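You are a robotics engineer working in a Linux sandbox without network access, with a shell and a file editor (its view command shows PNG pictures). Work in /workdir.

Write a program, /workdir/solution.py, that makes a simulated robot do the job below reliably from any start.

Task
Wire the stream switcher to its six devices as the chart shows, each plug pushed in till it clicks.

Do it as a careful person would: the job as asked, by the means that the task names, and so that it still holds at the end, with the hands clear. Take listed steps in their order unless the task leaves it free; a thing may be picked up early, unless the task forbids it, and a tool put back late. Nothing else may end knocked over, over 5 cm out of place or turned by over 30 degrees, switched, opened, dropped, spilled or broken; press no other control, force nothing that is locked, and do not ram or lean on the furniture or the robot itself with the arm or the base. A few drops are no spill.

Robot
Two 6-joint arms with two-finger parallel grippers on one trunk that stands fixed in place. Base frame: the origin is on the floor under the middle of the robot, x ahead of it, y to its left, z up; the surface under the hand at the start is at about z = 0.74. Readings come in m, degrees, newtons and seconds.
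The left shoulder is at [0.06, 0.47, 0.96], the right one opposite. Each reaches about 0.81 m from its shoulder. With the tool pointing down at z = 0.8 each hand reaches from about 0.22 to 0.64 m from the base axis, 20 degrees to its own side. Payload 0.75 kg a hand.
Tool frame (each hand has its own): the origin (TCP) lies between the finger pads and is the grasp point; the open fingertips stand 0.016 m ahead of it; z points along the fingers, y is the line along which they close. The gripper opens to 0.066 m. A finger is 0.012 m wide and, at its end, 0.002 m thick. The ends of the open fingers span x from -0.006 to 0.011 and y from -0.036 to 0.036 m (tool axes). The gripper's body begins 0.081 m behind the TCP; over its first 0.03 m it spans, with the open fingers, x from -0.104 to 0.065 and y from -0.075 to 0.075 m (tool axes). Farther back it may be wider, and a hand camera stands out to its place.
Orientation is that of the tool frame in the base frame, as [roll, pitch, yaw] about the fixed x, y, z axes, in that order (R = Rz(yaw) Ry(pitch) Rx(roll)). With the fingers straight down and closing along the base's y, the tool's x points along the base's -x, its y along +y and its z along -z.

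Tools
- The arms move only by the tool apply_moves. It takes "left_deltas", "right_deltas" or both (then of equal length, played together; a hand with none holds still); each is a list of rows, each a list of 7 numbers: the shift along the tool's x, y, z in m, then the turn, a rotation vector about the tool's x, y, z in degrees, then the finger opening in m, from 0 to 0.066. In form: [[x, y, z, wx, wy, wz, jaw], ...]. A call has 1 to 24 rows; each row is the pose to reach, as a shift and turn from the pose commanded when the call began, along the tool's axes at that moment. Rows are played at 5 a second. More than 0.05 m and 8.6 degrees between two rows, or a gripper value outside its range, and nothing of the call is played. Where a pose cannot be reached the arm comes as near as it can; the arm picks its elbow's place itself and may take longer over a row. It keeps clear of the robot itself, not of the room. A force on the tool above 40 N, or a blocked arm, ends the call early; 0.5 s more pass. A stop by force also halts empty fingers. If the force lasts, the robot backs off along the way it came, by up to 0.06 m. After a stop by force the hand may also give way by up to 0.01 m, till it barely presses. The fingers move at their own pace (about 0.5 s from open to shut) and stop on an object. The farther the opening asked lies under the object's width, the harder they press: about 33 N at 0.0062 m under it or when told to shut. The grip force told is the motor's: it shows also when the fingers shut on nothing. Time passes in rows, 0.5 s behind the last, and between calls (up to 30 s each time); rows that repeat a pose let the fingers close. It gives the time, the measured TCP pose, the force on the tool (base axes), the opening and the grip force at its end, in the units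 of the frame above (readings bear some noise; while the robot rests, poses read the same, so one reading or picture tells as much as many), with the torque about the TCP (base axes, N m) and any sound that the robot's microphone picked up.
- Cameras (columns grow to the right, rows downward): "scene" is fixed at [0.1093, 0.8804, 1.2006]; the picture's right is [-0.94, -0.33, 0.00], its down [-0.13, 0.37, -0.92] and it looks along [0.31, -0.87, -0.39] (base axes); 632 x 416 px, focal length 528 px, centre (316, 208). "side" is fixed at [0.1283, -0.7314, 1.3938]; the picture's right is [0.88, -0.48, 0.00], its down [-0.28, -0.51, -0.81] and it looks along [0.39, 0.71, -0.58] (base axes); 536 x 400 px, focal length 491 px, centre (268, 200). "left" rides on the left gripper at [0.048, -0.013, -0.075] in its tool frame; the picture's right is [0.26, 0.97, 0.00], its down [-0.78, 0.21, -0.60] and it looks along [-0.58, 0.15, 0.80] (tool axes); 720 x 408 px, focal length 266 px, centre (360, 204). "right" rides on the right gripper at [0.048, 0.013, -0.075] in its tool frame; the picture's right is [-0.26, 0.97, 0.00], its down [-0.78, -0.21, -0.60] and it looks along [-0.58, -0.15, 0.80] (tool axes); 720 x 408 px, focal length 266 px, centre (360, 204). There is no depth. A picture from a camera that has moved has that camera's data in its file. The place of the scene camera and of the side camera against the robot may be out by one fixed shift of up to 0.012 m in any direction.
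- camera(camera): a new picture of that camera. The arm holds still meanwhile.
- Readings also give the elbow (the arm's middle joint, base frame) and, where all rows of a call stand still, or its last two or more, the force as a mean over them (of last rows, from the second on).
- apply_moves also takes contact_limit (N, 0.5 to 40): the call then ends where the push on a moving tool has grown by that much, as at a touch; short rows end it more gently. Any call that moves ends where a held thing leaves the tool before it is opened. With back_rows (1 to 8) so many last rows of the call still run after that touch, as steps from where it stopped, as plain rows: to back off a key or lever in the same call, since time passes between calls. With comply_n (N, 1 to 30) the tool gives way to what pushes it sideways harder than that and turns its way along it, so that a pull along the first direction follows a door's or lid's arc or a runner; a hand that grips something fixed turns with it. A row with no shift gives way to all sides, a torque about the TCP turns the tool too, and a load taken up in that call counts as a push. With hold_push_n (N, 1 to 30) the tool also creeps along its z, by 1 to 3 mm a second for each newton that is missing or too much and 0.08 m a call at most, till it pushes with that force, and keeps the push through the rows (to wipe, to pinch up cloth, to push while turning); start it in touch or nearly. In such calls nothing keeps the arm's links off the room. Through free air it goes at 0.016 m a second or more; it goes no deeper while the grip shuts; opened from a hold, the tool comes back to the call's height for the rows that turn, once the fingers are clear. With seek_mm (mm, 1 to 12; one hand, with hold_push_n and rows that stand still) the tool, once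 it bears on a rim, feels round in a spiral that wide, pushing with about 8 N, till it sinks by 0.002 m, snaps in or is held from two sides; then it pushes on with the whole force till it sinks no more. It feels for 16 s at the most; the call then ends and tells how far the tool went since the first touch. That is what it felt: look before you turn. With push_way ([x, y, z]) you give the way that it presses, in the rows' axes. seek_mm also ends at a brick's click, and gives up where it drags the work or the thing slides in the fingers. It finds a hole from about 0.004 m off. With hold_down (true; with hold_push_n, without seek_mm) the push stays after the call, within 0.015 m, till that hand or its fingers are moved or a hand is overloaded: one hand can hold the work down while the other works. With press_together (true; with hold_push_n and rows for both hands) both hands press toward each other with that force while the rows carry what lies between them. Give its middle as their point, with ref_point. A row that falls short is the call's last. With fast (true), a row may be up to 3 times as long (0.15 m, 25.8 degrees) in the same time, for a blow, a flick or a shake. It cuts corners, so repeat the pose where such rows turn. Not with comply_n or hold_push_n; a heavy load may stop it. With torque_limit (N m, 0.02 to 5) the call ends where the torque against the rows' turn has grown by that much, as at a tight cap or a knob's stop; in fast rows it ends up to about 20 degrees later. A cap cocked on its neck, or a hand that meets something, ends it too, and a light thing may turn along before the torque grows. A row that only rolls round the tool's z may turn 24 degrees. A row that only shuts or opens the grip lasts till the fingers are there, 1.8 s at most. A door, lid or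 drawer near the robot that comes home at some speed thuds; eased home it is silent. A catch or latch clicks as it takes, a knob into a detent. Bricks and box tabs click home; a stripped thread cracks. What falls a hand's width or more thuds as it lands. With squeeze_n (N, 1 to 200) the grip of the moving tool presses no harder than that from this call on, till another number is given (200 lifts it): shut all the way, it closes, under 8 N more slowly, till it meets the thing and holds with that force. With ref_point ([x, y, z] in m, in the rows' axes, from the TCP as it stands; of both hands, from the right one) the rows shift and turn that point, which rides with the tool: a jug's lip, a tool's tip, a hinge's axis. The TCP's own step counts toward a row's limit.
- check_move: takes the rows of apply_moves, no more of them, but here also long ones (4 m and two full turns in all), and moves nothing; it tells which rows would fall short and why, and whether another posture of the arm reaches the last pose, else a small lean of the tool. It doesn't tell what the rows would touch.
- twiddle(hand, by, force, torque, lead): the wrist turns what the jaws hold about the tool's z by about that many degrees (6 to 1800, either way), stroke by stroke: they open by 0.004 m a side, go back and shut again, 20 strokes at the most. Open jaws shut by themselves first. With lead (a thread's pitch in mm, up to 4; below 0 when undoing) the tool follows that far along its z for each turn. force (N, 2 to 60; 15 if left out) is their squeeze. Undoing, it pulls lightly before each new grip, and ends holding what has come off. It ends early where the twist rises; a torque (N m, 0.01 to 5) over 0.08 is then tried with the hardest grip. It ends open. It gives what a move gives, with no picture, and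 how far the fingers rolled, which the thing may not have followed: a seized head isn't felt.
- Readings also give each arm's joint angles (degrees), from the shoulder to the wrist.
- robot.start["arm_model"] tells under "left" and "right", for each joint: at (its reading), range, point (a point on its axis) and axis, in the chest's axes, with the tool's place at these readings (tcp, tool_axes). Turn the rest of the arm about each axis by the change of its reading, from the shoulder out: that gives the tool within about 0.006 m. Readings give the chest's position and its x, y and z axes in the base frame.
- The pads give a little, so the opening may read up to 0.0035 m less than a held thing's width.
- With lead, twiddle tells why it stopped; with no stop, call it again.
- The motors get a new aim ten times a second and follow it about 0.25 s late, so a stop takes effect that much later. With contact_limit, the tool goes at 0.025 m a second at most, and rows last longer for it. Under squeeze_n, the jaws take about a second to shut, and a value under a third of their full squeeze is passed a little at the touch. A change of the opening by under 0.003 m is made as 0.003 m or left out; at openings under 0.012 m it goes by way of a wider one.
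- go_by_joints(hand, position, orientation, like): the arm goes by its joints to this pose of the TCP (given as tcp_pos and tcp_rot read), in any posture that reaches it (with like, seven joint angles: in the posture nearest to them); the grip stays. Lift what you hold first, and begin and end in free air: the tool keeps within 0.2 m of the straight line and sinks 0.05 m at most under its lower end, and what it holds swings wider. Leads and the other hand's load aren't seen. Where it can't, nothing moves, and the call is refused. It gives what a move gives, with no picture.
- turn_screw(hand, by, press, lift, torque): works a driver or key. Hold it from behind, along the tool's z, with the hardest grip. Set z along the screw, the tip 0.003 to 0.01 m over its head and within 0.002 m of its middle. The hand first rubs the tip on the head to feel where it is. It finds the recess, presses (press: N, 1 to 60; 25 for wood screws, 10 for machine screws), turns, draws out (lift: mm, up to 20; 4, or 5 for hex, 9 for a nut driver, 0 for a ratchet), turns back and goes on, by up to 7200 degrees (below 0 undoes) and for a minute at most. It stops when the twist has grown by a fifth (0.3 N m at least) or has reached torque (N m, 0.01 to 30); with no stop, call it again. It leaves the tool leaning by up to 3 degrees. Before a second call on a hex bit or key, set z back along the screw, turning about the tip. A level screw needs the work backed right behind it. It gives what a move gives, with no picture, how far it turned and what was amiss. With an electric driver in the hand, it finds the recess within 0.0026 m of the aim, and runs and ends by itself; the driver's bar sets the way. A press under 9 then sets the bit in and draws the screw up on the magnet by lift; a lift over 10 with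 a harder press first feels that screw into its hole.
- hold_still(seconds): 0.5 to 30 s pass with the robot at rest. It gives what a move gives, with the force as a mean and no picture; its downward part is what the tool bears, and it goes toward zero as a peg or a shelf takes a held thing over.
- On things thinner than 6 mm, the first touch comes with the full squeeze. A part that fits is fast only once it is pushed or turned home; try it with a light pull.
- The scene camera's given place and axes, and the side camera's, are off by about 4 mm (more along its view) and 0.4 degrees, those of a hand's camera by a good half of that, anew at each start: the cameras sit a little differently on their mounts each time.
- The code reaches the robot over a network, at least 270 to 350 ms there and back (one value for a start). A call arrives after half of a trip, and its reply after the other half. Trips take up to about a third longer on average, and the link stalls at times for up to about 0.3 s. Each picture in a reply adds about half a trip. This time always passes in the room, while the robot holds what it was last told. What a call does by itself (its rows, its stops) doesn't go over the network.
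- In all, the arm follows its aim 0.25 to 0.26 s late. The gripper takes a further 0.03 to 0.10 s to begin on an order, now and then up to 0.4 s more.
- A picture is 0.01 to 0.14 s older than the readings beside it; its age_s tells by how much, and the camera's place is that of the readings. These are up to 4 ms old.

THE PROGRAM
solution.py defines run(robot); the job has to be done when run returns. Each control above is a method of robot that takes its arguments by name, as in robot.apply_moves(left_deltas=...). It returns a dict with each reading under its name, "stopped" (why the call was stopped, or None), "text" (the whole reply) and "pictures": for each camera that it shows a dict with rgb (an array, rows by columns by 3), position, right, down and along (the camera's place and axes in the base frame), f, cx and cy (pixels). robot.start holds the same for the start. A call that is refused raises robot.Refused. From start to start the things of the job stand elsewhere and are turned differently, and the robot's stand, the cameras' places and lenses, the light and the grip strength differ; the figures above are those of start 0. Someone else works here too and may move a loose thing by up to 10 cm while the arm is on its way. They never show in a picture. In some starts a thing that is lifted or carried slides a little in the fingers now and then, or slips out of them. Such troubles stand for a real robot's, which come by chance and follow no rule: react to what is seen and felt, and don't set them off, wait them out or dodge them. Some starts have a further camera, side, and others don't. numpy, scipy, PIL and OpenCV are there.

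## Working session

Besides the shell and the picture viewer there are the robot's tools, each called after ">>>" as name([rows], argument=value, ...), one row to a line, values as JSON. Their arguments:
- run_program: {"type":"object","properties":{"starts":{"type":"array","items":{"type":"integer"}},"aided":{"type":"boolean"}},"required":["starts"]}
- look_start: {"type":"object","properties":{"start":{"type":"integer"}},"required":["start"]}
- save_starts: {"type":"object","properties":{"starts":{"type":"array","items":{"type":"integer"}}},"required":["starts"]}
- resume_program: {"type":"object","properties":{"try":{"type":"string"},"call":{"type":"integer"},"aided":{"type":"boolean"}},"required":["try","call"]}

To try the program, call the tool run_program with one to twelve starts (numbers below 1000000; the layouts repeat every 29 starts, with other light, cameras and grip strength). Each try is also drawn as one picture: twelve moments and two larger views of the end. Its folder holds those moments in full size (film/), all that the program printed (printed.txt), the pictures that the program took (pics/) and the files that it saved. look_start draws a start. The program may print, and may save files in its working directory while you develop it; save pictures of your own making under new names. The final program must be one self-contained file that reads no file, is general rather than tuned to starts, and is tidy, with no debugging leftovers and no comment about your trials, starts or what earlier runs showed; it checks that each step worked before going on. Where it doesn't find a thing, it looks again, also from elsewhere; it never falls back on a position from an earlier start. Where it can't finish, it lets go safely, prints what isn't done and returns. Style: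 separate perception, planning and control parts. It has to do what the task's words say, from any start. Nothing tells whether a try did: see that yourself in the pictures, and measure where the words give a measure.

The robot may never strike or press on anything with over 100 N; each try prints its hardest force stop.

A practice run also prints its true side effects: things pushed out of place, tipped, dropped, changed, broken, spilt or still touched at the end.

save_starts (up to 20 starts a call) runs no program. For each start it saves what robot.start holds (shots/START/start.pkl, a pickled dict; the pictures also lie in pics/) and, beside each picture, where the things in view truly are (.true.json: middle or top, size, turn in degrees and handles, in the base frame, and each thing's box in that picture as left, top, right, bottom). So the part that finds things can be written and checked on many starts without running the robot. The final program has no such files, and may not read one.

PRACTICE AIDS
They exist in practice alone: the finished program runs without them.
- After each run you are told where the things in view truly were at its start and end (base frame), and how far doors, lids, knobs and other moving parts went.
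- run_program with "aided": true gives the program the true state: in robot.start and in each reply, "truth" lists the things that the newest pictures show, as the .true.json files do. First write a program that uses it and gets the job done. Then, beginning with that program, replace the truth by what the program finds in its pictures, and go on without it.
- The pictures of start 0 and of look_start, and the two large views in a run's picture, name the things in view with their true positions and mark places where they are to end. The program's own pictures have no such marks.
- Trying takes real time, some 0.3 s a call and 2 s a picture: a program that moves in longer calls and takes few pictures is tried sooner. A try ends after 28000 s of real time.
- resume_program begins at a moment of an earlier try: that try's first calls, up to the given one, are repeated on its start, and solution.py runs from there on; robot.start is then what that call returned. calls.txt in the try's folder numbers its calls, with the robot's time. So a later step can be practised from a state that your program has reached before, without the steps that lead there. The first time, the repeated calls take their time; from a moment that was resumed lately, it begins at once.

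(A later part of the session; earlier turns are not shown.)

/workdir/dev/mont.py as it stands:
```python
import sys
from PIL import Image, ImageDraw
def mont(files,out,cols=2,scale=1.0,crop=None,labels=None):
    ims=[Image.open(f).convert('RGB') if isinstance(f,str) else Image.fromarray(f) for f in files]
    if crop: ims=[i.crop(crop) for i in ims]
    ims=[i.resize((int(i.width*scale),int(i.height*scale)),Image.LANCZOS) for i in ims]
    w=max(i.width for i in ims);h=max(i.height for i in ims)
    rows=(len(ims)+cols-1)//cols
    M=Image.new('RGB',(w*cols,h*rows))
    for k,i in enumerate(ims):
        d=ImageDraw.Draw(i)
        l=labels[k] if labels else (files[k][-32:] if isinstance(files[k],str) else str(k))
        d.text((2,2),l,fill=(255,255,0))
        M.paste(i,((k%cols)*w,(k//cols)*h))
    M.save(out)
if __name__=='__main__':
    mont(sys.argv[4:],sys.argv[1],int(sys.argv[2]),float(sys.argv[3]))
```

```bash
cd /workdir; ls; wc -l src/*.py dev/hooks.py; cat dev/mk.sh; cat dev/hooks.py; cat dev/lib.py
```

```text
__pycache__
dev
old
pics
runs
shots
solution.py
src
start0
view
   156 src/p1_geometry.py
    85 src/p2_things.py
   186 src/p3_edges.py
   272 src/p4_survey.py
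   360 src/p5_plugs.py
   321 src/p6_planning.py
   196 src/p7_arm.py
   336 src/p8_plugging.py
   294 src/p9_job.py
    78 dev/hooks.py
  2284 total
#!/bin/bash
cd /workdir; cat src/p*.py $1 dev/hooks.py > solution.py; python3 -m py_compile solution.py

# ---- dev hooks
import pickle as _pk, traceback as _tb, time as _time
_LOG = []; _N = [0]
np.set_printoptions(precision=4, suppress=True, linewidth=200)
_DBG = open('dbg.txt', 'w')
def dbg(*a): print(*a, file=_DBG, flush=True)
def _f(T): return f"{(T[:3,3]*1e3).round(1)}{np.degrees(Rotation.from_matrix(T[:3,:3]).as_euler('xyz')).round(1)}"
def _p(p): return f"{p.colour[0]}({p.pose[0,3]*1e3:.0f},{p.pose[1,3]*1e3:.0f},{np.degrees(heading_of(p.pose)):.0f})"
def _o(o): return f"{(o[:3]*1e3).round(1)}{np.degrees(o[3:]).round(1)}"
def _wrap(owner, name, before=None, after=None):
    old = owner[name] if isinstance(owner, dict) else getattr(owner, name)
    def new(*a, **k):
        if before: before(*a, **k)
        r = old(*a, **k)
        if after: after(r, *a, **k)
        return r
    owner.__setitem__(name, new) if isinstance(owner, dict) else setattr(owner, name, new)
def _sb(self, m): Exception.__init__(self, m); dbg('!!', f'#{_N[0]}', str(m)[:90])
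Setback.__init__ = _sb
def _step(job, r): dbg(f"== #{_N[0]} {r.box or ('spot' if r.grip.back else 'drag')} {_p(r.plug)} z{middle_of(r.plug)[2]*1e3:.0f} s{r.plug.share:.2f} {r.grip.hand[0]} lean{np.degrees(r.grip.lean):.0f} back{r.grip.back*1e3:.0f} gap{r.gap*1e3:.0f} pull{r.pull*1e3:.0f} {_p(r.spot) if r.spot else ''}")
_wrap(Job, 'arm_for', _step)
_wrap(Job, 'work_on', lambda j, c, later: dbg('  map', ' '.join(_p(p) + ('*' if j.table.is_fresh(p) else '') for p in j.table.plugs()), '|', c, ''.join(x[0] for x in later)))
_wrap(Scout, 'search', None, lambda r, s, c, *a: dbg('!!', f'#{_N[0]}', 'search', c, r))
_wrap(Scout, 'look_round', None, lambda r, s: dbg('boxes', {b: (s.survey.part(b) * [1e3, 1e3, 57.3]).round().tolist() for b in s.survey.known}))
_wrap(Plugging, 'line_up', None, lambda r, s, w: dbg(f"   lined h{w[2]*1e3:.1f} {_o(s.offset)}"))
_wrap(Plugging, 'thrust', None, lambda r, s, o, f, *a: dbg(f"    push ff{f} {_o(s.offset)} u{(s.unseen*1e3).round(1)}"))
_wrap(Plugging, 'rock', None, lambda r, s, o, f: dbg(f"    push ff{f} {_o(s.offset)} u{(s.unseen*1e3).round(1)} rock"))
_wrap(Plugging, 'rub', None, lambda r, s, o: dbg(f"    rub {_o(s.offset)} u{(s.unseen*1e3).round(1)}"))
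_wrap(Plugging, 'enter', None, lambda r, s, o: dbg(f"   entered {r} {_o(s.offset)} u{(s.unseen*1e3).round(1)}"))
_wrap(Plugging, 'run', None, lambda r, s: s.clicked or dbg('!!', f'#{_N[0]}', 'left in', _o(s.offset)))
_wrap(Handling, 'to_socket', None, lambda r, s, b: r or dbg('!!', f'#{_N[0]}', 'no route', _p(s.plug), len(s.picks)))
_wrap(Handling, 'aside', None, lambda r, s, b: r or dbg('!!', f'#{_N[0]}', 'no aside', _p(s.plug)))
_wrap(globals(), 'lies_over', None, lambda r, *a: r and dbg('!!', f'#{_N[0]}', 'lies over'))
def _last(): return [e for e in _LOG if e['kind'] == 'look'][-1]
def _seat(r, S, s, b, c):
    if r[0]: _last()['plugs'].append((c, inverse(S.camera(s)) @ r[0].pose))
    dbg('?? ', f'#{_N[0]}', b[:3], c[0], f"{_o(untwist(inverse(S.socket(b, c)) @ r[0].pose))} s{r[0].share:.2f} seen{r[0].seen:.2f}" if r[0] else 'none', 'OPEN' if r[1] else '')
_wrap(globals(), 'seat_of', None, _seat)
def _sp(p, arm, old): _last()['plugs'].append((p.colour, inverse(_last()['cam']) @ p.pose)); dbg(f"    sight {_f(p.pose)} s{p.share:.2f} seen{p.seen:.2f} b{p.blur:.2f} from {_f(old.pose)}")
_wrap(globals(), 'sight_plug', None, _sp)
def _gr(p, s, m, t, old): _last()['plugs'].append((p.colour, inverse(m) @ p.pose)); _last()['grasp'] = tuple(old); dbg(f"    grasped {_f(p.pose)} s{p.share:.2f} b{p.blur:.2f} sd{np.sqrt(p.doubt[4,4])/DEG:.1f} from {_f(inverse(t) @ old.pose)}")
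_wrap(globals(), 'fit_grasped', None, _gr)
_call = Rig.call
def _lcall(self, control, **a):
    _N[0] += 1
    try: r = _call(self, control, **a)
    except self.robot.Refused as e: dbg('!! refused', control, str(e)[:200]); raise
    if control == 'camera':
        return r
    extra = [l for l in r['text'].split('\n') if not l.startswith(('left_', 'right_', 'chest', 'time', 'left joints allow', 'right joints allow', 'stops so far', 'stopped in'))]
    _LOG.append(dict(kind='call', n=_N[0], control=control, args=a, reply={k: v for k, v in r.items() if k not in ('pictures',)},
                     aim={h: x.aim for h, x in self.arms.items()}, pose={h: x.pose for h, x in self.arms.items()}))
    h = a.get('hand') or ('left' if 'left_deltas' in a else 'right')
    dbg(f"  #{_N[0]} t{r['time']:.0f} {h[0]}{control[0]} {(self.arms[h].pose[:3, 3]*1e3).round(1)} F{r[h+'_contact_force']} w{r[h+'_gripper_width']*1e3:.1f} {'STOP ' + r['stopped'][15:130] if r['stopped'] else ''} {str(extra)[:200] if extra else ''}")
    return r
Rig.call = _lcall
_look = Arm.look
def _llook(self, *a):
    before = Estimate(*[x.copy() for x in self.rig.survey.estimate]); was = self.grasped
    s = _look(self, *a); S = self.rig.survey; s.n = _N[0]
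    _LOG.append(dict(kind='look', n=_N[0], hand=s.hand, joints=s.joints, jaw=s.jaw, cam=S.camera(s), mount=S.mount(s.hand), tool=S.tool_in(s), fits=s.fits,
                     boxes={b: S.box(b) for b in S.known}, before=tuple(before), known=list(S.known), filled=set(S.filled), plugs=[], args=a))
    if self.held: _LOG[-1]['plugs'].append((self.held.colour, inverse(S.mount(s.hand)) @ self.held.pose)); _LOG[-1]['held'] = tuple(self.held); _LOG[-1]['was'] = tuple(was)
    dbg(f"  look {s.n}", {k[:3]: round(float(v), 2) for k, v in s.fits.items()}, (S.part(a[0]) * [1e3, 1e3, 57.3]).round(1) if a else '',
        f"held {_f(self.held.pose)} s{self.held.share:.2f} b{self.held.blur:.2f}{' slid' if self.grasped.pose is not was.pose else ''}{' eng' if was.engaged else ''}" if self.held else '')
    return s
Arm.look = _llook
def _upd(r, self, s):
    e = _last(); e['scan'] = True
    e['plugs'] += [(p.colour, inverse(e['cam']) @ p.pose) for p in self.plugs() if self.is_fresh(p)]
_wrap(Table, 'update', None, _upd)
_run = run
def run(robot):
    t = _time.time()
    try: _run(robot)
    except Exception: dbg(_tb.format_exc()); print("EXC", _tb.format_exc()[-300:])
    finally: _pk.dump(_LOG, open('log.pkl', 'wb')); dbg('real', round(_time.time() - t), 'cpu', round(_time.process_time()), 'calls', _N[0])
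import glob, pickle, sys, time, json
sys.path.insert(0,'/workdir/dev')
_src=''.join(open(f).read() for f in sorted(glob.glob('/workdir/src/p*.py')))
open('/tmp/_lib.py','w').write(_src)
exec(compile(_src,'/tmp/_lib.py','exec'))
from util import start, runpics, gain
from mont import mont
np.set_printoptions(precision=4,suppress=True,linewidth=200)
def new_survey(st):
    chains={h:Chain(st,h) for h in HANDS}
    mounts={h:inverse(read_pose(st,h))@Sight(h,st['pictures'][h],None,0).read_pose for h in HANDS}
    return Survey(chains,mounts)
def old_sights(run):
    return [Sight(p['hand'],p,np.radians(p['q'])[[0,1,3,4,5,6]],p['jaw']) for p in runpics(run) if p['hand'] in HANDS]
def canvas(s,k=2,g=1.3):
    return cv2.resize(gain(s.rgb,g),None,fx=k,fy=k,interpolation=cv2.INTER_CUBIC)
def dots(im,px,c,k=2):
    for p in px:
        if abs(p).max()<3000: cv2.circle(im,tuple(int(v) for v in np.round((p*k-0.5)*16)),10,c,-1,cv2.LINE_AA,4)
def draw_boxes(im,S,s,k=2):
    w=inverse(S.camera(s))
    for b in S.known:
        for o,sg in box_outlines(s,b,w@S.box(b)): dots(im,o[1],(0,255,0),k)
def surveyed(run):
    """survey on an old run; returns survey and sights with .cam"""
    st=start(int(run.split('start')[1])); S=new_survey(st); P=old_sights(run)
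    if len(P)>40:
        order=[21,45,4,5,3,2,1,0]+list(range(6,12))+[28,29,27,26,25,24]+list(range(30,36))
    else: order=range(len(P))
    for h in HANDS:
        s=Sight(h,st['pictures'][h],np.radians(st[h+'_joint angles'])[[0,1,3,4,5,6]],st[h+'_gripper_width'])
        if len(P)<=40: S.begin(s); print('fingers',S.fit_fingers(s))
    out=[]
    for rep in range(2):
      for i in order:
        s=P[i]; S.begin(s)
        if i in(21,45) and len(P)>40:
            if not rep: S.fit_fingers(s)
            S.begin(s); sh={}
        elif s.hand not in S.locked:
            if not S.lock(s): continue
            sh={}
        else: sh=S.update(s)
        if S.known: S.discover(s,[b for b in BOXES if b not in S.known])
        s.cam=S.camera(s); s.tool=S.tool_in(s); s.sh=sh; s.mount=S.mount(s.hand)
        if rep: out.append(s)
    return S,out
def load_sv(run):
    L=pickle.load(open(f'/tmp/sv_{run}.pkl','rb')); out=[]
    for d in L[:-1]:
        s=Sight(d['hand'],dict(rgb=d['rgb'],f=266.,cx=360.,cy=204.,right=[1,0,0],down=[0,1,0],along=[0,0,1],position=[0,0,0]),None,d['jaw']); s.cam=d['cam']; s.hidden=d['hidden']; s.sh=d['sh']; out.append(s)
    return out,L[-1]
def draw_plug(im,s,colour,pose,k=2,c=(0,255,255)):
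    for pc in plug_pieces(colour): dots(im,s.outline(pc,pose,3)[1],c,k)
from util import loadpic
def log(run):
    L=pickle.load(open(f'/workdir/runs/{run}/log.pkl','rb'))
    F=sorted((f for f in glob.glob(f'/workdir/runs/{run}/pics/*.png') if not f.split('/')[-1].startswith('000_') and f.endswith(('left.png','right.png'))),key=lambda f:int(f.split('/')[-1].split('_')[0]))
    for e,f in zip([e for e in L if e['kind']=='look'],F): e['file']=f; assert e['hand'] in f
    return L
def sight_of(run,e):
    s=Sight(e['hand'],loadpic(e['file']),e['joints'],e['jaw'])
    s.cam=e['cam']; s.mount=e['mount']; s.tool=e['tool']; s.sh=e['fits']; s.n=e['n']; s.boxes=e['boxes']
    s.hidden=s.cover(finger_pieces(s.jaw),inverse(s.mount),3); return s
def sights(run,dz=0):
    P=[sight_of(run,e) for e in log(run) if e["kind"]=="look"]
    for s in P: s.cam=raised(s.cam,dz)
    return P
def state_at(run,n):
    """survey as it was before the first look after call n"""
    L=[e for e in log(run) if e['kind']=='look']; S=new_survey(start(int(run.split('start')[1])%29))
    e=next(e for e in L if e['n']>=n); S.estimate=Estimate(*[x.copy() for x in e['before']]); S.known=list(e['known']); S.locked=set(HANDS)
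    return S,e
```

```bash
cd /workdir; cat src/p1*.py src/p2*.py src/p3*.py
```

```text
"""Wire the stream switcher to its six devices.

Parts: geometry, what the things look like, perception, planning, control, the job.
Poses are 4 x 4 frames in the base frame; lengths are in metres, angles in radians.
"""
from collections import Counter, namedtuple
from contextlib import suppress
from copy import deepcopy
from functools import partial
from itertools import combinations, permutations, product

import cv2
import numpy as np
from scipy.spatial.transform import Rotation

HANDS = ("left", "right")
SIDE = {"left": 1, "right": -1}
MM = 0.001
DEG = np.pi / 180


# ---------------------------------------------------------------- geometry

def frame(position=(0, 0, 0), turn=(0, 0, 0)):
    """Frame at a position, turned by a rotation vector."""
    pose = np.eye(4)
    pose[:3, :3] = cv2.Rodrigues(np.array(turn, float))[0]
    pose[:3, 3] = position
    return pose


def twist(step):
    return frame(step[:3], step[3:6])


def untwist(pose):
    return np.r_[pose[:3, 3], Rotation.from_matrix(pose[:3, :3]).as_rotvec()]


def inverse(pose):
    back = np.eye(4)
    back[:3, :3] = pose[:3, :3].T
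    back[:3, 3] = -pose[:3, 3] @ pose[:3, :3]
    return back


def place(pose, points):
    return np.asarray(points) @ pose[:3, :3].T + pose[:3, 3]


def level(position, heading):
    """Upright frame whose x points along a heading."""
    return frame(position, (0, 0, heading))


def heading_of(pose):
    return np.arctan2(pose[1, 0], pose[0, 0])


def leaning(lean):
    """Tool turned so that its fingers point down and lean toward +x, with its camera behind."""
    return frame(turn=(0, np.pi - lean, 0))


def length(vectors):
    return np.linalg.norm(vectors, axis=-1)


def between(start, end, pace):
    """Poses on the straight way from one pose to another, a pace or 7 degrees apart at most."""
    step = untwist(inverse(start) @ end)
    count = int(max(length(step[:3]) / pace, length(step[3:]) / (7 * DEG))) + 1
    return [start @ twist(step * (k + 1) / count) for k in range(count)]


def toward(start, end, distance):
    """The pose that lies a distance along the way from one pose to another."""
    step = untwist(inverse(start) @ end)
    return start @ twist(step * min(1, distance / (length(step[:3]) + 0.1 * length(step[3:]) + 1e-9)))


def raised(pose, height):
    return frame((0, 0, height)) @ pose


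class Chain:
    """Kinematics of one arm, from the model that the robot gives."""

    USUAL = np.radians([0, 20, 70, 0, 60, 0])

    def __init__(self, start, hand):
        model = start["arm_model"][hand]
        chest = np.eye(4)
        chest[:3, :3] = np.transpose(start["chest axes"])
        chest[:3, 3] = start["chest position"]
        self.moving = [j for j, (low, high) in enumerate(model["range"]) if high > low]
        self.rest = np.radians(model["at"])[self.moving]
        self.low, self.high = np.radians(model["range"])[self.moving].T
        axes = np.array(model["axis"])[self.moving] @ chest[:3, :3].T
        self.axes = axes / length(axes)[:, None]
        self.points = place(chest, model["point"])[self.moving]
        turn = Rotation.from_matrix(np.transpose(model["tool_axes"])).as_rotvec()
        self.tool = chest @ frame(model["tcp"], turn)
        self.senses = np.sign(self.jacobian(self.USUAL)[1][5])

    def links(self, joints):
        poses = [np.eye(4)]
        for axis, point, angle in zip(self.axes, self.points, joints - self.rest):
            hinge = frame(turn=axis * angle)
            hinge[:3, 3] = point - hinge[:3, :3] @ point
            poses.append(poses[-1] @ hinge)
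        return np.array(poses[1:])

    def forward(self, joints):
        return self.links(joints)[-1] @ self.tool

    def jacobian(self, joints):
        """The tool's pose, and its shift and turn per turn of each joint."""
        links = self.links(joints)
        pose = links[-1] @ self.tool
        axes = np.einsum("jab,jb->ja", links[:, :3, :3], self.axes)
        points = np.einsum("jab,jb->ja", links[:, :3, :3], self.points) + links[:, :3, 3]
        return pose, np.c_[np.cross(axes, pose[:3, 3] - points), axes].T

    def posture(self, pose):
        """Joint angles of the usual posture, swung and rolled toward a pose."""
        swing = np.arctan2(*(pose[:2, 3] - self.points[0, :2])[::-1])
        roll = np.arctan2(-pose[0, 1], pose[1, 1]) - swing
        return self.USUAL + self.senses * [swing, 0, 0, 0, 0, roll]

    def solve(self, goal, joints, rounds=25):
        """Joint angles near the given ones that reach a pose, and by how much they miss it."""
        scale = np.array([1, 1, 1, 0.2, 0.2, 0.2])
        for _ in range(rounds):
            pose, jacobian = self.jacobian(joints)
            turn = cv2.Rodrigues(goal[:3, :3] @ pose[:3, :3].T)[0].ravel()
            miss = np.r_[goal[:3, 3] - pose[:3, 3], turn] * scale
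            if length(miss) < 2e-5:
                break
            jacobian = jacobian * scale[:, None]
            step = np.linalg.solve(jacobian.T @ jacobian + 1e-5 * np.eye(6), jacobian.T @ miss)
            joints = joints + step * min(1, 0.4 / (abs(step).max() + 1e-12))
        return joints, length(miss)

    def blend(self, angles, pose):
        """The joint angles that agree best with the rounded readings of the joints and of the tool."""
        joints = angles[self.moving]
        at, jacobian = self.jacobian(joints)
        weights = np.repeat([DEG / MM, 1], 3)
        miss = np.r_[pose[:3, 3] - at[:3, 3], cv2.Rodrigues(pose[:3, :3] @ at[:3, :3].T)[0].ravel()] * weights
        jacobian = jacobian * weights[:, None]
        return joints + np.linalg.solve(jacobian.T @ jacobian + np.eye(6), jacobian.T @ miss)

    def slack(self, joints):
        """How far the tightest joint is from its limit."""
        return np.minimum(joints - self.low, self.high - joints).min()


# ---------------------------------------------------------------- what the things look like
# A box's frame lies in the middle of its socket plate, a plug's frame in the front face of its
# body; x is the way that a plug goes in, z is up. Sizes here are in millimetres.

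TABLE = 0.74
SOCKET_HEIGHT = TABLE + 23 * MM
PLATE_HEIGHT = 32.6
ROUTER_FRONT = 33.3
PORT_PITCH = 42

Lead = namedtuple("Lead", "device port socket body tip")
CHART = {
    "yellow": Lead("router", 0, (13.0, 8.9), (34, 16, 13), (13, 11.7, 8)),
    "red": Lead("camera", 1, (15.1, 5.65), (34, 20, 12), (9, 14, 4.5)),
    "purple": Lead("mic", 2, (7.13,), (34, 14, 14), (30, 6.3)),
    "white": Lead("monitor", 3, (15.1, 5.65), (34, 20, 12), (9, 14, 4.5)),
    "blue": Lead("speaker", 4, (4.17,), (34, 12, 12), (14, 3.5)),
    "green": Lead("power", 5, (6.24,), (34, 13, 13), (9.5, 5.5)),
}
BODY, BOOT, CORD, CORD_WIDTH = 34, 10, 405, 6
HUES = {"yellow": (46, 0.72), "red": (2, 0.68), "purple": (268, 0.52), "blue": (222, 0.63), "green": (126, 0.51)}
PLATE_WIDTH = {"switcher": 252, "router": 84, "camera": 77.6, "mic": 67.3,
               "monitor": 104.2, "speaker": 72.3, "power": 63.9}
BOXES = tuple(PLATE_WIDTH)
SOCKETS = [(box, colour) for colour, lead in CHART.items() for box in ("switcher", lead.device)]

# One finger as convex pieces in the tool frame, with y counted outward from its pad.
FINGER = [MM * np.array(piece) for piece in (
    [(8.4, 0.1, 16), (8.1, 1.8, 16.5), (-1.5, 0, 15.6), (-2.5, 2, 17),
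     (17.6, 3.5, -40.5), (19.4, 25.4, -39), (-22.8, 5.8, -44), (-28.5, 22, -42)],
    [(27, 5, -45), (28, 23, -46), (28, 27, -51), (25, 28, -56), (19, 28, -59), (0, 6, -50), (0, 28, -50)],
    [(19, 28, -58), (19, 6, -58), (19, 28, -70), (19, 6, -70), (-22, 6, -44), (-22, 28, -70), (-22, 8, -70)])]


def finger_pieces(jaw):
    return [(piece + [0, jaw / 2, 0]) * [1, side, 1] for piece in FINGER for side in (1, -1)]


def section(size, x=0.0, y=0.0):
    """Rim of a rectangle (width, height) or a circle (diameter,) that stands across the x axis."""
    if len(size) == 1:
        angles = np.arange(24) * np.pi / 12
        rim = np.c_[np.cos(angles), np.sin(angles)] * size[0] / 2
    else:
        across = np.linspace(-0.5, 0.5, 2 + int(size[0] / 20))
        rim = np.array(list(product(across, (-0.5, 0.5)))) * size
    return MM * np.c_[np.full(len(rim), x), rim + [y, 0]]


def rounded_block(size, radius):
    """Points on a block with round edges that reaches back from x = 0."""
    ways = np.array([way for way in product((0, 1), repeat=3) if any(way)], float)
    corner = np.array(size) / 2 - radius + radius * ways / length(ways)[:, None]
    return MM * (np.vstack([corner * signs for signs in product((1, -1), repeat=3)]) - [size[0] / 2, 0, 0])


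def socket_offsets(box):
    """Sideways place (mm) of each lead's socket on a box."""
    if box == "switcher":
        return {colour: (2.5 - lead.port) * PORT_PITCH for colour, lead in CHART.items()}
    return {colour: 0.0 for colour, lead in CHART.items() if lead.device == box}


def socket_area(colour):
    size = np.array(CHART[colour].socket) * MM
    return size.prod() if len(size) == 2 else np.pi / 4 * size[0] ** 2


def plug_pieces(colour):
    """Body, boot and tip of a plug."""
    lead = CHART[colour]
    return (rounded_block(lead.body, 2),
            np.vstack([section((8.7,), -BODY), section((6.2,), -BODY - BOOT)]),
            np.vstack([section(lead.tip[1:]), section(lead.tip[1:], lead.tip[0] - 1),
                       section(np.subtract(lead.tip[1:], 1.2), lead.tip[0])]))


def tip_length(colour):
    return CHART[colour].tip[0] * MM


def body_width(colour):
    return CHART[colour].body[1] * MM


# ---------------------------------------------------------------- perception: pictures and edges

Edges = namedtuple("Edges", "points pixels normals expected")


def sample(image, pixels):
    maps = np.asarray(pixels, np.float32) - 0.5
    return cv2.remap(image, maps[..., 0], maps[..., 1], cv2.INTER_LINEAR, borderMode=cv2.BORDER_REPLICATE)


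def disc(size):
    return cv2.getStructuringElement(cv2.MORPH_ELLIPSE, (size, size))


class Sight:
    """One picture of a hand's camera, with the readings that go with it."""

    def __init__(self, hand, picture, joints, jaw):
        self.hand, self.joints, self.jaw = hand, joints, jaw
        self.rgb = picture["rgb"].astype(np.float32)
        self.grey = self.rgb.mean(2)
        self.focal, self.centre = picture["f"], np.array([picture["cx"], picture["cy"]])
        axes = np.c_[picture["right"], picture["down"], picture["along"]]
        self.read_pose = frame(picture["position"], Rotation.from_matrix(axes).as_rotvec())
        self.hidden = np.zeros(self.grey.shape, np.uint8)
        brightest = self.rgb.max(2)
        neutral = self.rgb[(brightest > 45) & (self.rgb.min(2) > 0.72 * brightest)]
        balance = np.median(neutral / neutral.mean(1, keepdims=True), 0) if len(neutral) > 500 else 1
        smooth = cv2.GaussianBlur(self.rgb / balance, (0, 0), 0.6)
        self.hue, saturation, self.value = cv2.split(cv2.cvtColor(smooth, cv2.COLOR_RGB2HSV))
        self.chroma = saturation * self.value
        self.tints = {}

    def strength(self, colour, brightness):
        if colour not in self.tints:
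            hue, saturation = HUES[colour]
            apart = abs((self.hue - hue + 180) % 360 - 180)
            self.tints[colour] = np.clip((24 - apart) / 10, 0, 1) * self.chroma / saturation
        return self.tints[colour] / (brightness + 10)

    def likeness(self, colour):
        """How much each pixel has a lead's colour, from 0 to 1; for white, how much it lacks colour."""
        if colour not in HUES:
            return np.clip(2.5 - 10 * self.chroma / (self.value + 10), 0, 1)
        return np.clip(1.6 * self.strength(colour, self.value) - 0.4, 0, 1)

    def other_leads(self, colour):
        """Mask of what has the colour of another lead."""
        coloured = np.max([self.likeness(other) for other in HUES if other != colour], 0) > 0.6
        return cv2.dilate(cv2.erode(np.uint8(coloured), disc(2)), disc(5))

    def tone(self, colour):
        """A picture in which a lead of that colour is brighter than what is round it."""
        if colour not in HUES:
            return self.grey
        return 40 + 100 * self.strength(colour, cv2.GaussianBlur(self.value, (0, 0), 4))

    def project(self, points):
        """Pixels of points given in the camera's frame."""
        return points[..., :2] / np.maximum(points[..., 2:], 1e-3) * self.focal + self.centre

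    def rays(self, pixels):
        return np.c_[(pixels - self.centre) / self.focal, np.ones(len(pixels))]

    def cover(self, pieces, pose, margin):
        """Mask of the convex pieces of a thing at a pose in the camera's frame."""
        mask = np.zeros_like(self.hidden)
        for piece in pieces:
            points = place(pose, piece)
            points = points[points[:, 2] > 0.005]
            if len(points) > 2:
                corners = np.round(self.project(points) - 0.5).astype(np.int32)
                cv2.fillConvexPoly(mask, cv2.convexHull(corners), 1)
        return cv2.dilate(mask, disc(2 * margin + 1))

    def shows(self, pixels, hidden):
        height, width = self.grey.shape
        inside = ((pixels > 3) & (pixels < [width - 3, height - 3])).all(-1)
        columns, rows = np.moveaxis(np.clip(pixels, 0, [width - 1, height - 1]).astype(int), -1, 0)
        return inside & (hidden[rows, columns] == 0)

    def outline(self, piece, pose, spacing=3.0):
        """Points along the silhouette of a convex piece, with their pixels and outward normals."""
        points = place(pose, piece)
        ahead = points[:, 2] > 0.02
        if ahead.sum() < 3:
            return np.zeros((0, 3)), np.zeros((0, 2)), np.zeros((0, 2))
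        pixels = self.project(points[ahead])
        ring = cv2.convexHull(pixels.astype(np.float32), returnPoints=False).ravel()
        ring = np.r_[ring, ring[0]]
        sides = np.diff(pixels[ring], axis=0)
        ends = np.r_[0, np.cumsum(length(sides) + 1e-9)]
        count = max(10, int(ends[-1] / spacing))
        along = (np.arange(count) + 0.5) * ends[-1] / count
        outward = np.c_[sides[:, 1], -sides[:, 0]] / np.diff(ends)[:, None]
        near = min(1.5, ends[-1] / 16)
        before, here, after = (outward[np.searchsorted(ends[1:-1], (along + d) % ends[-1])]
                               for d in (-near, 0, near))
        smooth = (before * after).sum(1) > 0.3
        points = np.stack([np.interp(along, ends, axis) for axis in piece[ahead][ring].T], 1)[smooth]
        return points, self.project(place(pose, points)), here[smooth]

    def edges(self, image, outline, hidden, reach, sign=1):
        """Steps from bright to dark (sign -1: dark to bright, 0: either) across an outline, within reach of it."""
        seen = self.shows(outline[1], hidden)
        points, pixels, normals = (part[seen] for part in outline)
        if not len(points):
            return Edges(points, pixels, normals, 0)
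        offsets = np.arange(-reach - 1, reach + 1.01, 0.25)
        lines = pixels[:, None] + offsets[:, None] * normals[:, None]
        sideways = normals[:, None, ::-1] * [-1, 1]
        profile = sum(sample(image, lines + k * sideways) for k in (-1, 0, 1)) / 3
        drop, offsets = profile[:, :-8] - profile[:, 8:], offsets[4:-4]
        drop = sign * drop if sign else abs(drop)
        best = np.arange(len(drop)), np.argmax(drop * np.exp(-0.5 * (offsets / reach) ** 2), 1)
        weight = np.maximum(drop - 0.6 * drop[best][:, None], 0) * (abs(offsets - offsets[best[1], None]) < 1.6)
        offset = (weight * offsets).sum(1) / (weight.sum(1) + 1e-9)
        contrast = drop[best] / (2 * profile[:, 4:-4][best] + 10)
        good = (contrast > 0.035) & (abs(offset) < reach - 0.3)
        return Edges(points[good], (pixels + offset[:, None] * normals)[good], normals[good], len(points))

    def misses(self, edges, pose):
        return ((self.project(place(pose, edges.points)) - edges.pixels) * edges.normals).sum(1)

    def agreement(self, edges, pose):
        """Number of edge points that a pose explains."""
        return int((abs(self.misses(edges, pose)) < 0.9).sum())

    def dark_spots(self):
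        """Middles and areas (pixels) of small dark patches on an even ground: possible sockets."""
        grey = cv2.GaussianBlur(self.grey, (0, 0), 0.6)
        ground = cv2.morphologyEx(grey, cv2.MORPH_CLOSE, disc(25))
        spots = []
        for share in (0.8, 0.68, 0.55):
            count, labels, stats, middles = cv2.connectedComponentsWithStats(np.uint8(grey < share * ground))
            for label in np.flatnonzero(self.shows(middles, self.hidden) & (stats[:, 4] >= 3) & (stats[:, 4] < 900)):
                x, y, width, height, _ = stats[label]
                middle = middles[label] + 0.5
                if min(x, y) < 3 or any(length(middle - spot[:2]) < 3 for spot in spots):
                    continue
                window = np.s_[y - 3:y + height + 3, x - 3:x + width + 3]
                patch, spot = grey[window], np.uint8(labels[window] == label)
                inner, outer = (cv2.dilate(spot, np.ones((size, size), np.uint8)) > 0 for size in (3, 7))
                low, usual, high = np.percentile(patch[outer & ~inner], [10, 50, 90])
                if low > 0.8 * usual and high < 1.25 * usual and usual > 20 and patch[spot > 0].min() < 0.7 * usual:
                    spots.append(np.r_[middle, np.clip((usual - patch[inner]) / (0.7 * usual), 0, 1).sum()])
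        return np.reshape(spots, (-1, 3))


def join(parts):
    return Edges(*(np.vstack(column) for column in list(zip(*parts))[:3]), sum(part.expected for part in parts))


Estimate = namedtuple("Estimate", "value spread")


def fit_edges(sight, prior, poses_of, edges_of, reaches, start=None, free=None):
    """Robust fit of a state to a picture.

    poses_of(state) gives the poses of some things in the camera's frame, edges_of(poses, reach)
    the edges found for each. Returns the new estimate and, for each thing, the number of edge
    points that it explains and the number that should be in view.
    """
    state = np.array(prior.value if start is None else start, float)
    stiffness = np.linalg.inv(prior.spread)
    for reach in reaches:
        found = edges_of(poses_of(state), reach)

        def misses(trial):
            return np.concatenate([sight.misses(*pair) for pair in zip(found, poses_of(trial))])

        miss = misses(state)
        slope = np.zeros((len(miss), len(state)))
        for index in range(len(state)) if free is None else free:
            nudged = state.copy()
            nudged[index] += 1e-6
            slope[:, index] = (misses(nudged) - miss) / 1e-6
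        for _ in range(3):
            weight = 1 / (1 + (4 * miss / reach) ** 2) / 0.6 ** 2
            information = slope.T @ (slope * weight[:, None]) + stiffness
            step = -np.linalg.solve(information, slope.T @ (weight * miss) + stiffness @ (state - prior.value))
            state, miss = state + step, miss + slope @ step
    tally = [(sight.agreement(edges, pose), edges.expected) for edges, pose in zip(found, poses_of(state))]
    return Estimate(state, np.linalg.inv(information)), tally
```

```bash
cd /workdir; cat src/p4*.py
```

```text
# ---------------------------------------------------------------- perception: arms and boxes

class Survey:
    """Running estimate of how each arm's readings err and of where the boxes stand.

    For each arm: an offset for every joint, the camera's misplacement on the hand, and a small
    rest that holds only near the present pose. For each box: x, y and heading.
    """

    ARM_SPREAD = np.r_[[1.2 * DEG] * 3, [3 * DEG] * 3, [2.5 * MM] * 3, [0.3 * DEG] * 3,
                       [0.6 * MM] * 3, [0.2 * DEG] * 3]
    UNKNOWN = np.array([0.1, 0.1, 6 * DEG])

    def __init__(self, chains, mounts):
        self.chains, self.mounts = chains, mounts
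        self.index = {hand: np.arange(18) + 18 * k for k, hand in enumerate(HANDS)}
        self.index.update({box: np.arange(3) + 36 + 3 * k for k, box in enumerate(BOXES)})
        spread = np.r_[self.ARM_SPREAD, self.ARM_SPREAD, np.tile(self.UNKNOWN, len(BOXES)), 2 * MM]
        self.estimate = Estimate(np.zeros(len(spread)), np.diag(spread ** 2))
        self.known, self.locked, self.filled = [], set(), set()
        self.last_joints = {}

    def part(self, name, state=None):
        return (self.estimate.value if state is None else state)[self.index[name]]

    def correction(self, hand, joints, state=None):
        """The frames before and behind a read tool pose that make it the true one."""
        state = self.estimate.value if state is None else state
        errors, chain = self.part(hand, state), self.chains[hand]
        before = chain.forward(joints + errors[:6]) @ inverse(chain.forward(joints))
        before[2, 3] += state[-1]
        return before, twist(errors[12:])

    def tool(self, hand, joints, read_pose, state=None):
        before, behind = self.correction(hand, joints, state)
        return before @ read_pose @ behind

    def joints_for(self, hand, goal, near):
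        """The joint readings at which the tool truly is at a goal, and by how much they miss it."""
        errors = self.part(hand)
        goal = frame((0, 0, -self.estimate.value[-1])) @ goal @ inverse(twist(errors[12:]))
        joints, miss = self.chains[hand].solve(goal, near + errors[:6])
        return joints - errors[:6], miss

    def mount(self, hand, state=None):
        return twist(self.part(hand, state)[6:12]) @ self.mounts[hand]

    def tool_in(self, sight, state=None):
        return self.tool(sight.hand, sight.joints, sight.read_pose @ inverse(self.mounts[sight.hand]), state)

    def camera(self, sight, state=None):
        return self.tool_in(sight, state) @ self.mount(sight.hand, state)

    def box(self, box, state=None):
        x, y, heading = self.part(box, state)
        return level((x, y, SOCKET_HEIGHT), heading)

    def socket(self, box, colour):
        return self.box(box) @ frame((0, socket_offsets(box)[colour] * MM, 0))

    def fronts(self, ys):
        """How far ahead the row of boxes begins, at some sideways places."""
        fronts = np.full(np.shape(ys), self.part("switcher")[0] + 0.03)
        for box in self.known:
            x, y, heading = self.part(box)
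            beside = abs(ys - y) < PLATE_WIDTH[box] * MM / 2 + 0.012
            fronts = np.where(beside, np.minimum(fronts, x - (ys - y) * heading), fronts)
        return fronts

    def loosened(self, box, spread, pose=None):
        """The estimate with more doubt about a box, which may also be given a new pose."""
        value, doubt = self.estimate.value.copy(), self.estimate.spread.copy()
        doubt[self.index[box], self.index[box]] += np.square(spread)
        if pose is not None:
            value[self.index[box]] = pose
        return Estimate(value, doubt)

    def filled_mask(self, sight):
        """Mask of the plugs that are in their sockets."""
        pieces = [place(self.socket(box, colour), piece) for box, colour in self.filled
                  for piece in plug_pieces(colour)[:2]]
        return sight.cover(pieces, inverse(self.camera(sight)), 4)

    def begin(self, sight):
        """Mask the fingers in a new picture and let the arm's local error fade with its travel."""
        travel = abs(sight.joints - self.last_joints.get(sight.hand, sight.joints)).max()
        self.last_joints[sight.hand] = sight.joints
        keep, local = np.exp(-0.15 - travel / (25 * DEG)), self.index[sight.hand][12:]
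        value, spread = self.estimate
        value[local] *= keep
        spread[local] *= keep
        spread[:, local] *= keep
        spread[local, local] += (1 - keep ** 2) * self.ARM_SPREAD[12:] ** 2
        sight.hidden = sight.cover(finger_pieces(sight.jaw), inverse(self.mount(sight.hand)), 3)

    def fit_fingers(self, sight):
        """Find where the camera sits on its hand from the outline of the open, empty fingers."""
        pieces = finger_pieces(sight.jaw)

        def edges_of(poses, reach):
            hidden = sight.cover(pieces[2:], poses[0], 8)
            outlines = [sight.outline(piece, poses[0], 5) for piece in pieces[:2]]
            return [join([sight.edges(sight.grey, [part[outline[0][:, 2] > -0.015] for part in outline],
                                      hidden, reach, -1) for outline in outlines])]

        estimate, [(good, expected)] = fit_edges(
            sight, self.estimate, lambda state: [inverse(self.mount(sight.hand, state))], edges_of,
            (16, 10, 6, 3, 2), free=self.index[sight.hand][6:12])
        if good > 0.7 * expected:
            self.estimate = estimate
        return good > 0.7 * expected

    def spots(self, sight):
        """Possible sockets as rows of x, y, area and pixel."""
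        spots, camera = sight.dark_spots(), self.camera(sight)
        rays = sight.rays(spots[:, :2]) @ camera[:3, :3].T
        spots, rays = spots[rays[:, 2] < -0.15], rays[rays[:, 2] < -0.15]
        depth = (SOCKET_HEIGHT - camera[2, 3]) / rays[:, 2]
        area = spots[:, 2] * (depth / sight.focal) ** 2 / abs(rays[:, 0])
        return np.c_[camera[:2, 3] + depth[:, None] * rays[:, :2], area, spots[:, :2]]

    def fit_boxes(self, sight, boxes, prior, reaches, edges_of=None, start=None):
        def poses_of(state):
            world = inverse(self.camera(sight, state))
            return [world @ self.box(box, state) for box in boxes]

        def plate_edges(poses, reach):
            return [box_edges(sight, box, pose, reach) for box, pose in zip(boxes, poses)]

        free = np.r_[np.concatenate([self.index[name] for name in [sight.hand, *boxes]]), -1]
        return fit_edges(sight, prior, poses_of, edges_of or plate_edges, reaches, start, free)

    def lock(self, sight):
        """First fix of an arm, on the switcher's row of sockets."""
        spots = self.spots(sight)
        for pose, pairs in switcher_guesses(spots)[:4]:
            prior = self.estimate if self.known else self.loosened("switcher", np.zeros(3), pose)
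            points = np.repeat([(0, socket_offsets("switcher")[colour] * MM, 0) for colour in pairs], 2, 0)
            pixels = np.repeat(spots[list(pairs.values()), 3:], 2, 0)
            marks = Edges(points, pixels, np.tile(np.eye(2), (len(pairs), 1)), len(points))
            rough, _ = self.fit_boxes(sight, ["switcher"], prior, (200, 30, 8), lambda poses, reach: [marks])
            fine, [(good, expected)] = self.fit_boxes(sight, ["switcher"], prior, (6, 4, 2.5, 2), start=rough.value)
            if good > 70 and good > 0.75 * expected:
                self.estimate, self.known = fine, self.known or ["switcher"]
                self.locked.add(sight.hand)
                return True
        return False

    def tally(self, sight, box, state=None):
        """Edge points found and expected on a box's sockets, on its plate's long edges and on its two ends."""
        pose = inverse(self.camera(sight, state)) @ self.box(box, state)
        (plate, sign), *sockets = box_outlines(sight, box, pose)
        ends = np.trunc(1.001 * plate[0][:, 1] / (PLATE_WIDTH[box] * MM / 2))
        found = [join([sight.edges(sight.grey, outline, sight.hidden, 2, -1) for outline, _ in sockets])]
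        found += [sight.edges(sight.grey, [part[ends == end] for part in plate], sight.hidden, 2, sign)
                  for end in (0, 1, -1)]
        return np.array([(sight.agreement(edges, pose), edges.expected) for edges in found]).T

    def share(self, sight, box, state=None):
        """How well a box fits a picture, from 0 to 1; its many long edges do not outweigh the rest."""
        good, expected = self.tally(sight, box, state)
        weights = np.minimum(expected, (20, 25, 7, 7))
        return weights @ (good / np.maximum(expected, 1)) / max(weights.sum(), 7)

    def update(self, sight):
        """Refine everything from the known boxes in a picture; returns how well each one fits."""
        counts = {box: self.tally(sight, box)[1].sum() for box in self.known}
        boxes = [box for box in self.known if counts[box] >= 8]
        shares = {}
        while boxes:
            estimate, _ = self.fit_boxes(sight, boxes, self.estimate, (6, 3, 2))
            shares.update({box: self.share(sight, box, estimate.value) for box in boxes})
            worst = min(boxes, key=shares.get)
            if shares[worst] > 0.8:
                self.estimate = estimate
                break
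            boxes.remove(worst)
        for box in shares:
            if shares[box] < 0.88 and counts[box] >= 20:
                shares[box] = self.refind(sight, box, max(0.9, shares[box] + 0.1)) or shares[box]
        return shares

    def follow(self, sight, box, moves, spread, least=0.55):
        """Find a box that may have made one of some moves (x, y, heading); returns how well it fits, or 0."""
        best = least, None
        for move in moves:
            prior = self.loosened(box, spread, self.part(box) + move)
            estimate, [(good, _)] = self.fit_boxes(sight, [box], prior, (7, 4, 2.5, 2))
            share = self.share(sight, box, estimate.value) * (good >= 7)
            if share > best[0] + 0.05 * (best[1] is not None):
                best = share, estimate
            if share > 0.95:
                break
        if best[1] is None:
            return 0
        self.estimate = best[1]
        return best[0]

    def refind(self, sight, box, least):
        """Look for a box round its last place, and wherever a dark spot could be one of its sockets."""
        moves = [(x * MM, y * MM, 0) for x, y in product((0, 9, -9, 18), (0, 5, -5, 11, -11))]
        others = [self.socket(other, colour)[:2, 3] for other, colour in SOCKETS if other in set(self.known) - {box}]
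        for colour, (x, y, area, *_) in product(socket_offsets(box), self.spots(sight)):
            if abs(np.log(area / socket_area(colour))) < 0.6 and all(length(other - (x, y)) > 0.012 for other in others):
                moves += self.moves_to(box, colour, x, y, (self.part(box)[2], *np.radians([0, 10, -10, 20, -20])))
        return self.follow(sight, box, moves, (3 * MM, 3 * MM, 4 * DEG), least)

    def moves_to(self, box, colour, x, y, headings):
        """The moves by which a box could have brought one of its sockets to a place."""
        middle = (0, -socket_offsets(box)[colour] * MM, 0)
        moves = [np.r_[place(level((x, y, 0), heading), middle)[:2], heading] - self.part(box) for heading in headings]
        return [move for move in moves if length(move[:2]) < 0.115 and (box != "switcher" or abs(move[1]) < 0.035)]

    def discover(self, sight, boxes):
        """Look for devices by their socket and plate, anywhere along the switcher's row."""
        spots = self.spots(sight)
        for box in boxes:
            colour, = socket_offsets(box)
            row = self.part("switcher")
            taken = [(self.box(other)[1, 3], PLATE_WIDTH[other] * MM / 2) for other in self.known]
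            best = 0.8, None
            for x, y, area, *_ in spots:
                if abs(x - row[0]) > 0.13 or abs(np.log(area / socket_area(colour))) > 0.6:
                    continue
                if any(abs(y - middle) < half for middle, half in taken):
                    continue
                estimate, _ = self.fit_boxes(sight, [box], self.loosened(box, self.UNKNOWN, (x, y, 0)), (5, 3, 2))
                good, expected = self.tally(sight, box, estimate.value)[:, :2 if box == "router" else 4]
                best = max(best, ((good / np.maximum(expected, 3)).min(), estimate), key=lambda entry: entry[0])
            if best[1] is not None:
                self.estimate = best[1]
                self.known.append(box)


def box_outlines(sight, box, pose):
    """Outlines of a box's plate and sockets, each with the sign of its edge."""
    if box == "router":
        rim = sight.outline(section((PLATE_WIDTH[box], ROUTER_FRONT)), pose, 5)
        top = (rim[0][:, 2] > 0) & (abs(rim[0][:, 1]) < 0.45 * PLATE_WIDTH[box] * MM)
        outlines = [([part[top] for part in rim], -1)]
    else:
        outlines = [(sight.outline(section((PLATE_WIDTH[box], PLATE_HEIGHT)), pose, 4), 1)]
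    for colour, offset in socket_offsets(box).items():
        outlines.append((sight.outline(section(CHART[colour].socket, -0.3, offset), pose, 2.5), -1))
    return outlines


def box_edges(sight, box, pose, reach):
    return join([sight.edges(sight.grey, outline, sight.hidden, reach, sign)
                 for outline, sign in box_outlines(sight, box, pose)])


def switcher_guesses(spots):
    """Ways in which dark spots could be the switcher's sockets, best first: (pose, spot of each lead)."""
    colours = sorted(CHART, key=lambda colour: CHART[colour].port)
    areas = np.array([socket_area(colour) for colour in colours])
    pitch, guesses = PORT_PITCH * MM, {}
    for first, second, gap in product(spots, spots, range(2, 6)):
        step = (second[:2] - first[:2]) / gap
        if not (0.7 * pitch < -step[1] < 1.5 * pitch and abs(step[0]) < 0.3 * abs(step[1])):
            continue
        for port in range(6 - gap):
            places = first[:2] + np.outer(np.arange(6) - port, step)
            sizes = np.log(spots[:, 2] / (areas[:, None] * (step @ step) / pitch ** 2))
            match = np.exp(-0.5 * ((length(places[:, None] - spots[:, :2]) / 0.005) ** 2 + (sizes / 0.6) ** 2))
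            pairs = {colour: row.argmax() for colour, row in zip(colours, match) if row.max() > 0.2}
            if len(pairs) >= 4:
                pose = np.r_[places.mean(0), np.arctan2(step[0], -step[1])]
                guesses[tuple(pairs.items())] = match.max(1).sum(), pose, pairs
    return [guess[1:] for guess in sorted(guesses.values(), key=lambda guess: -guess[0])]
```

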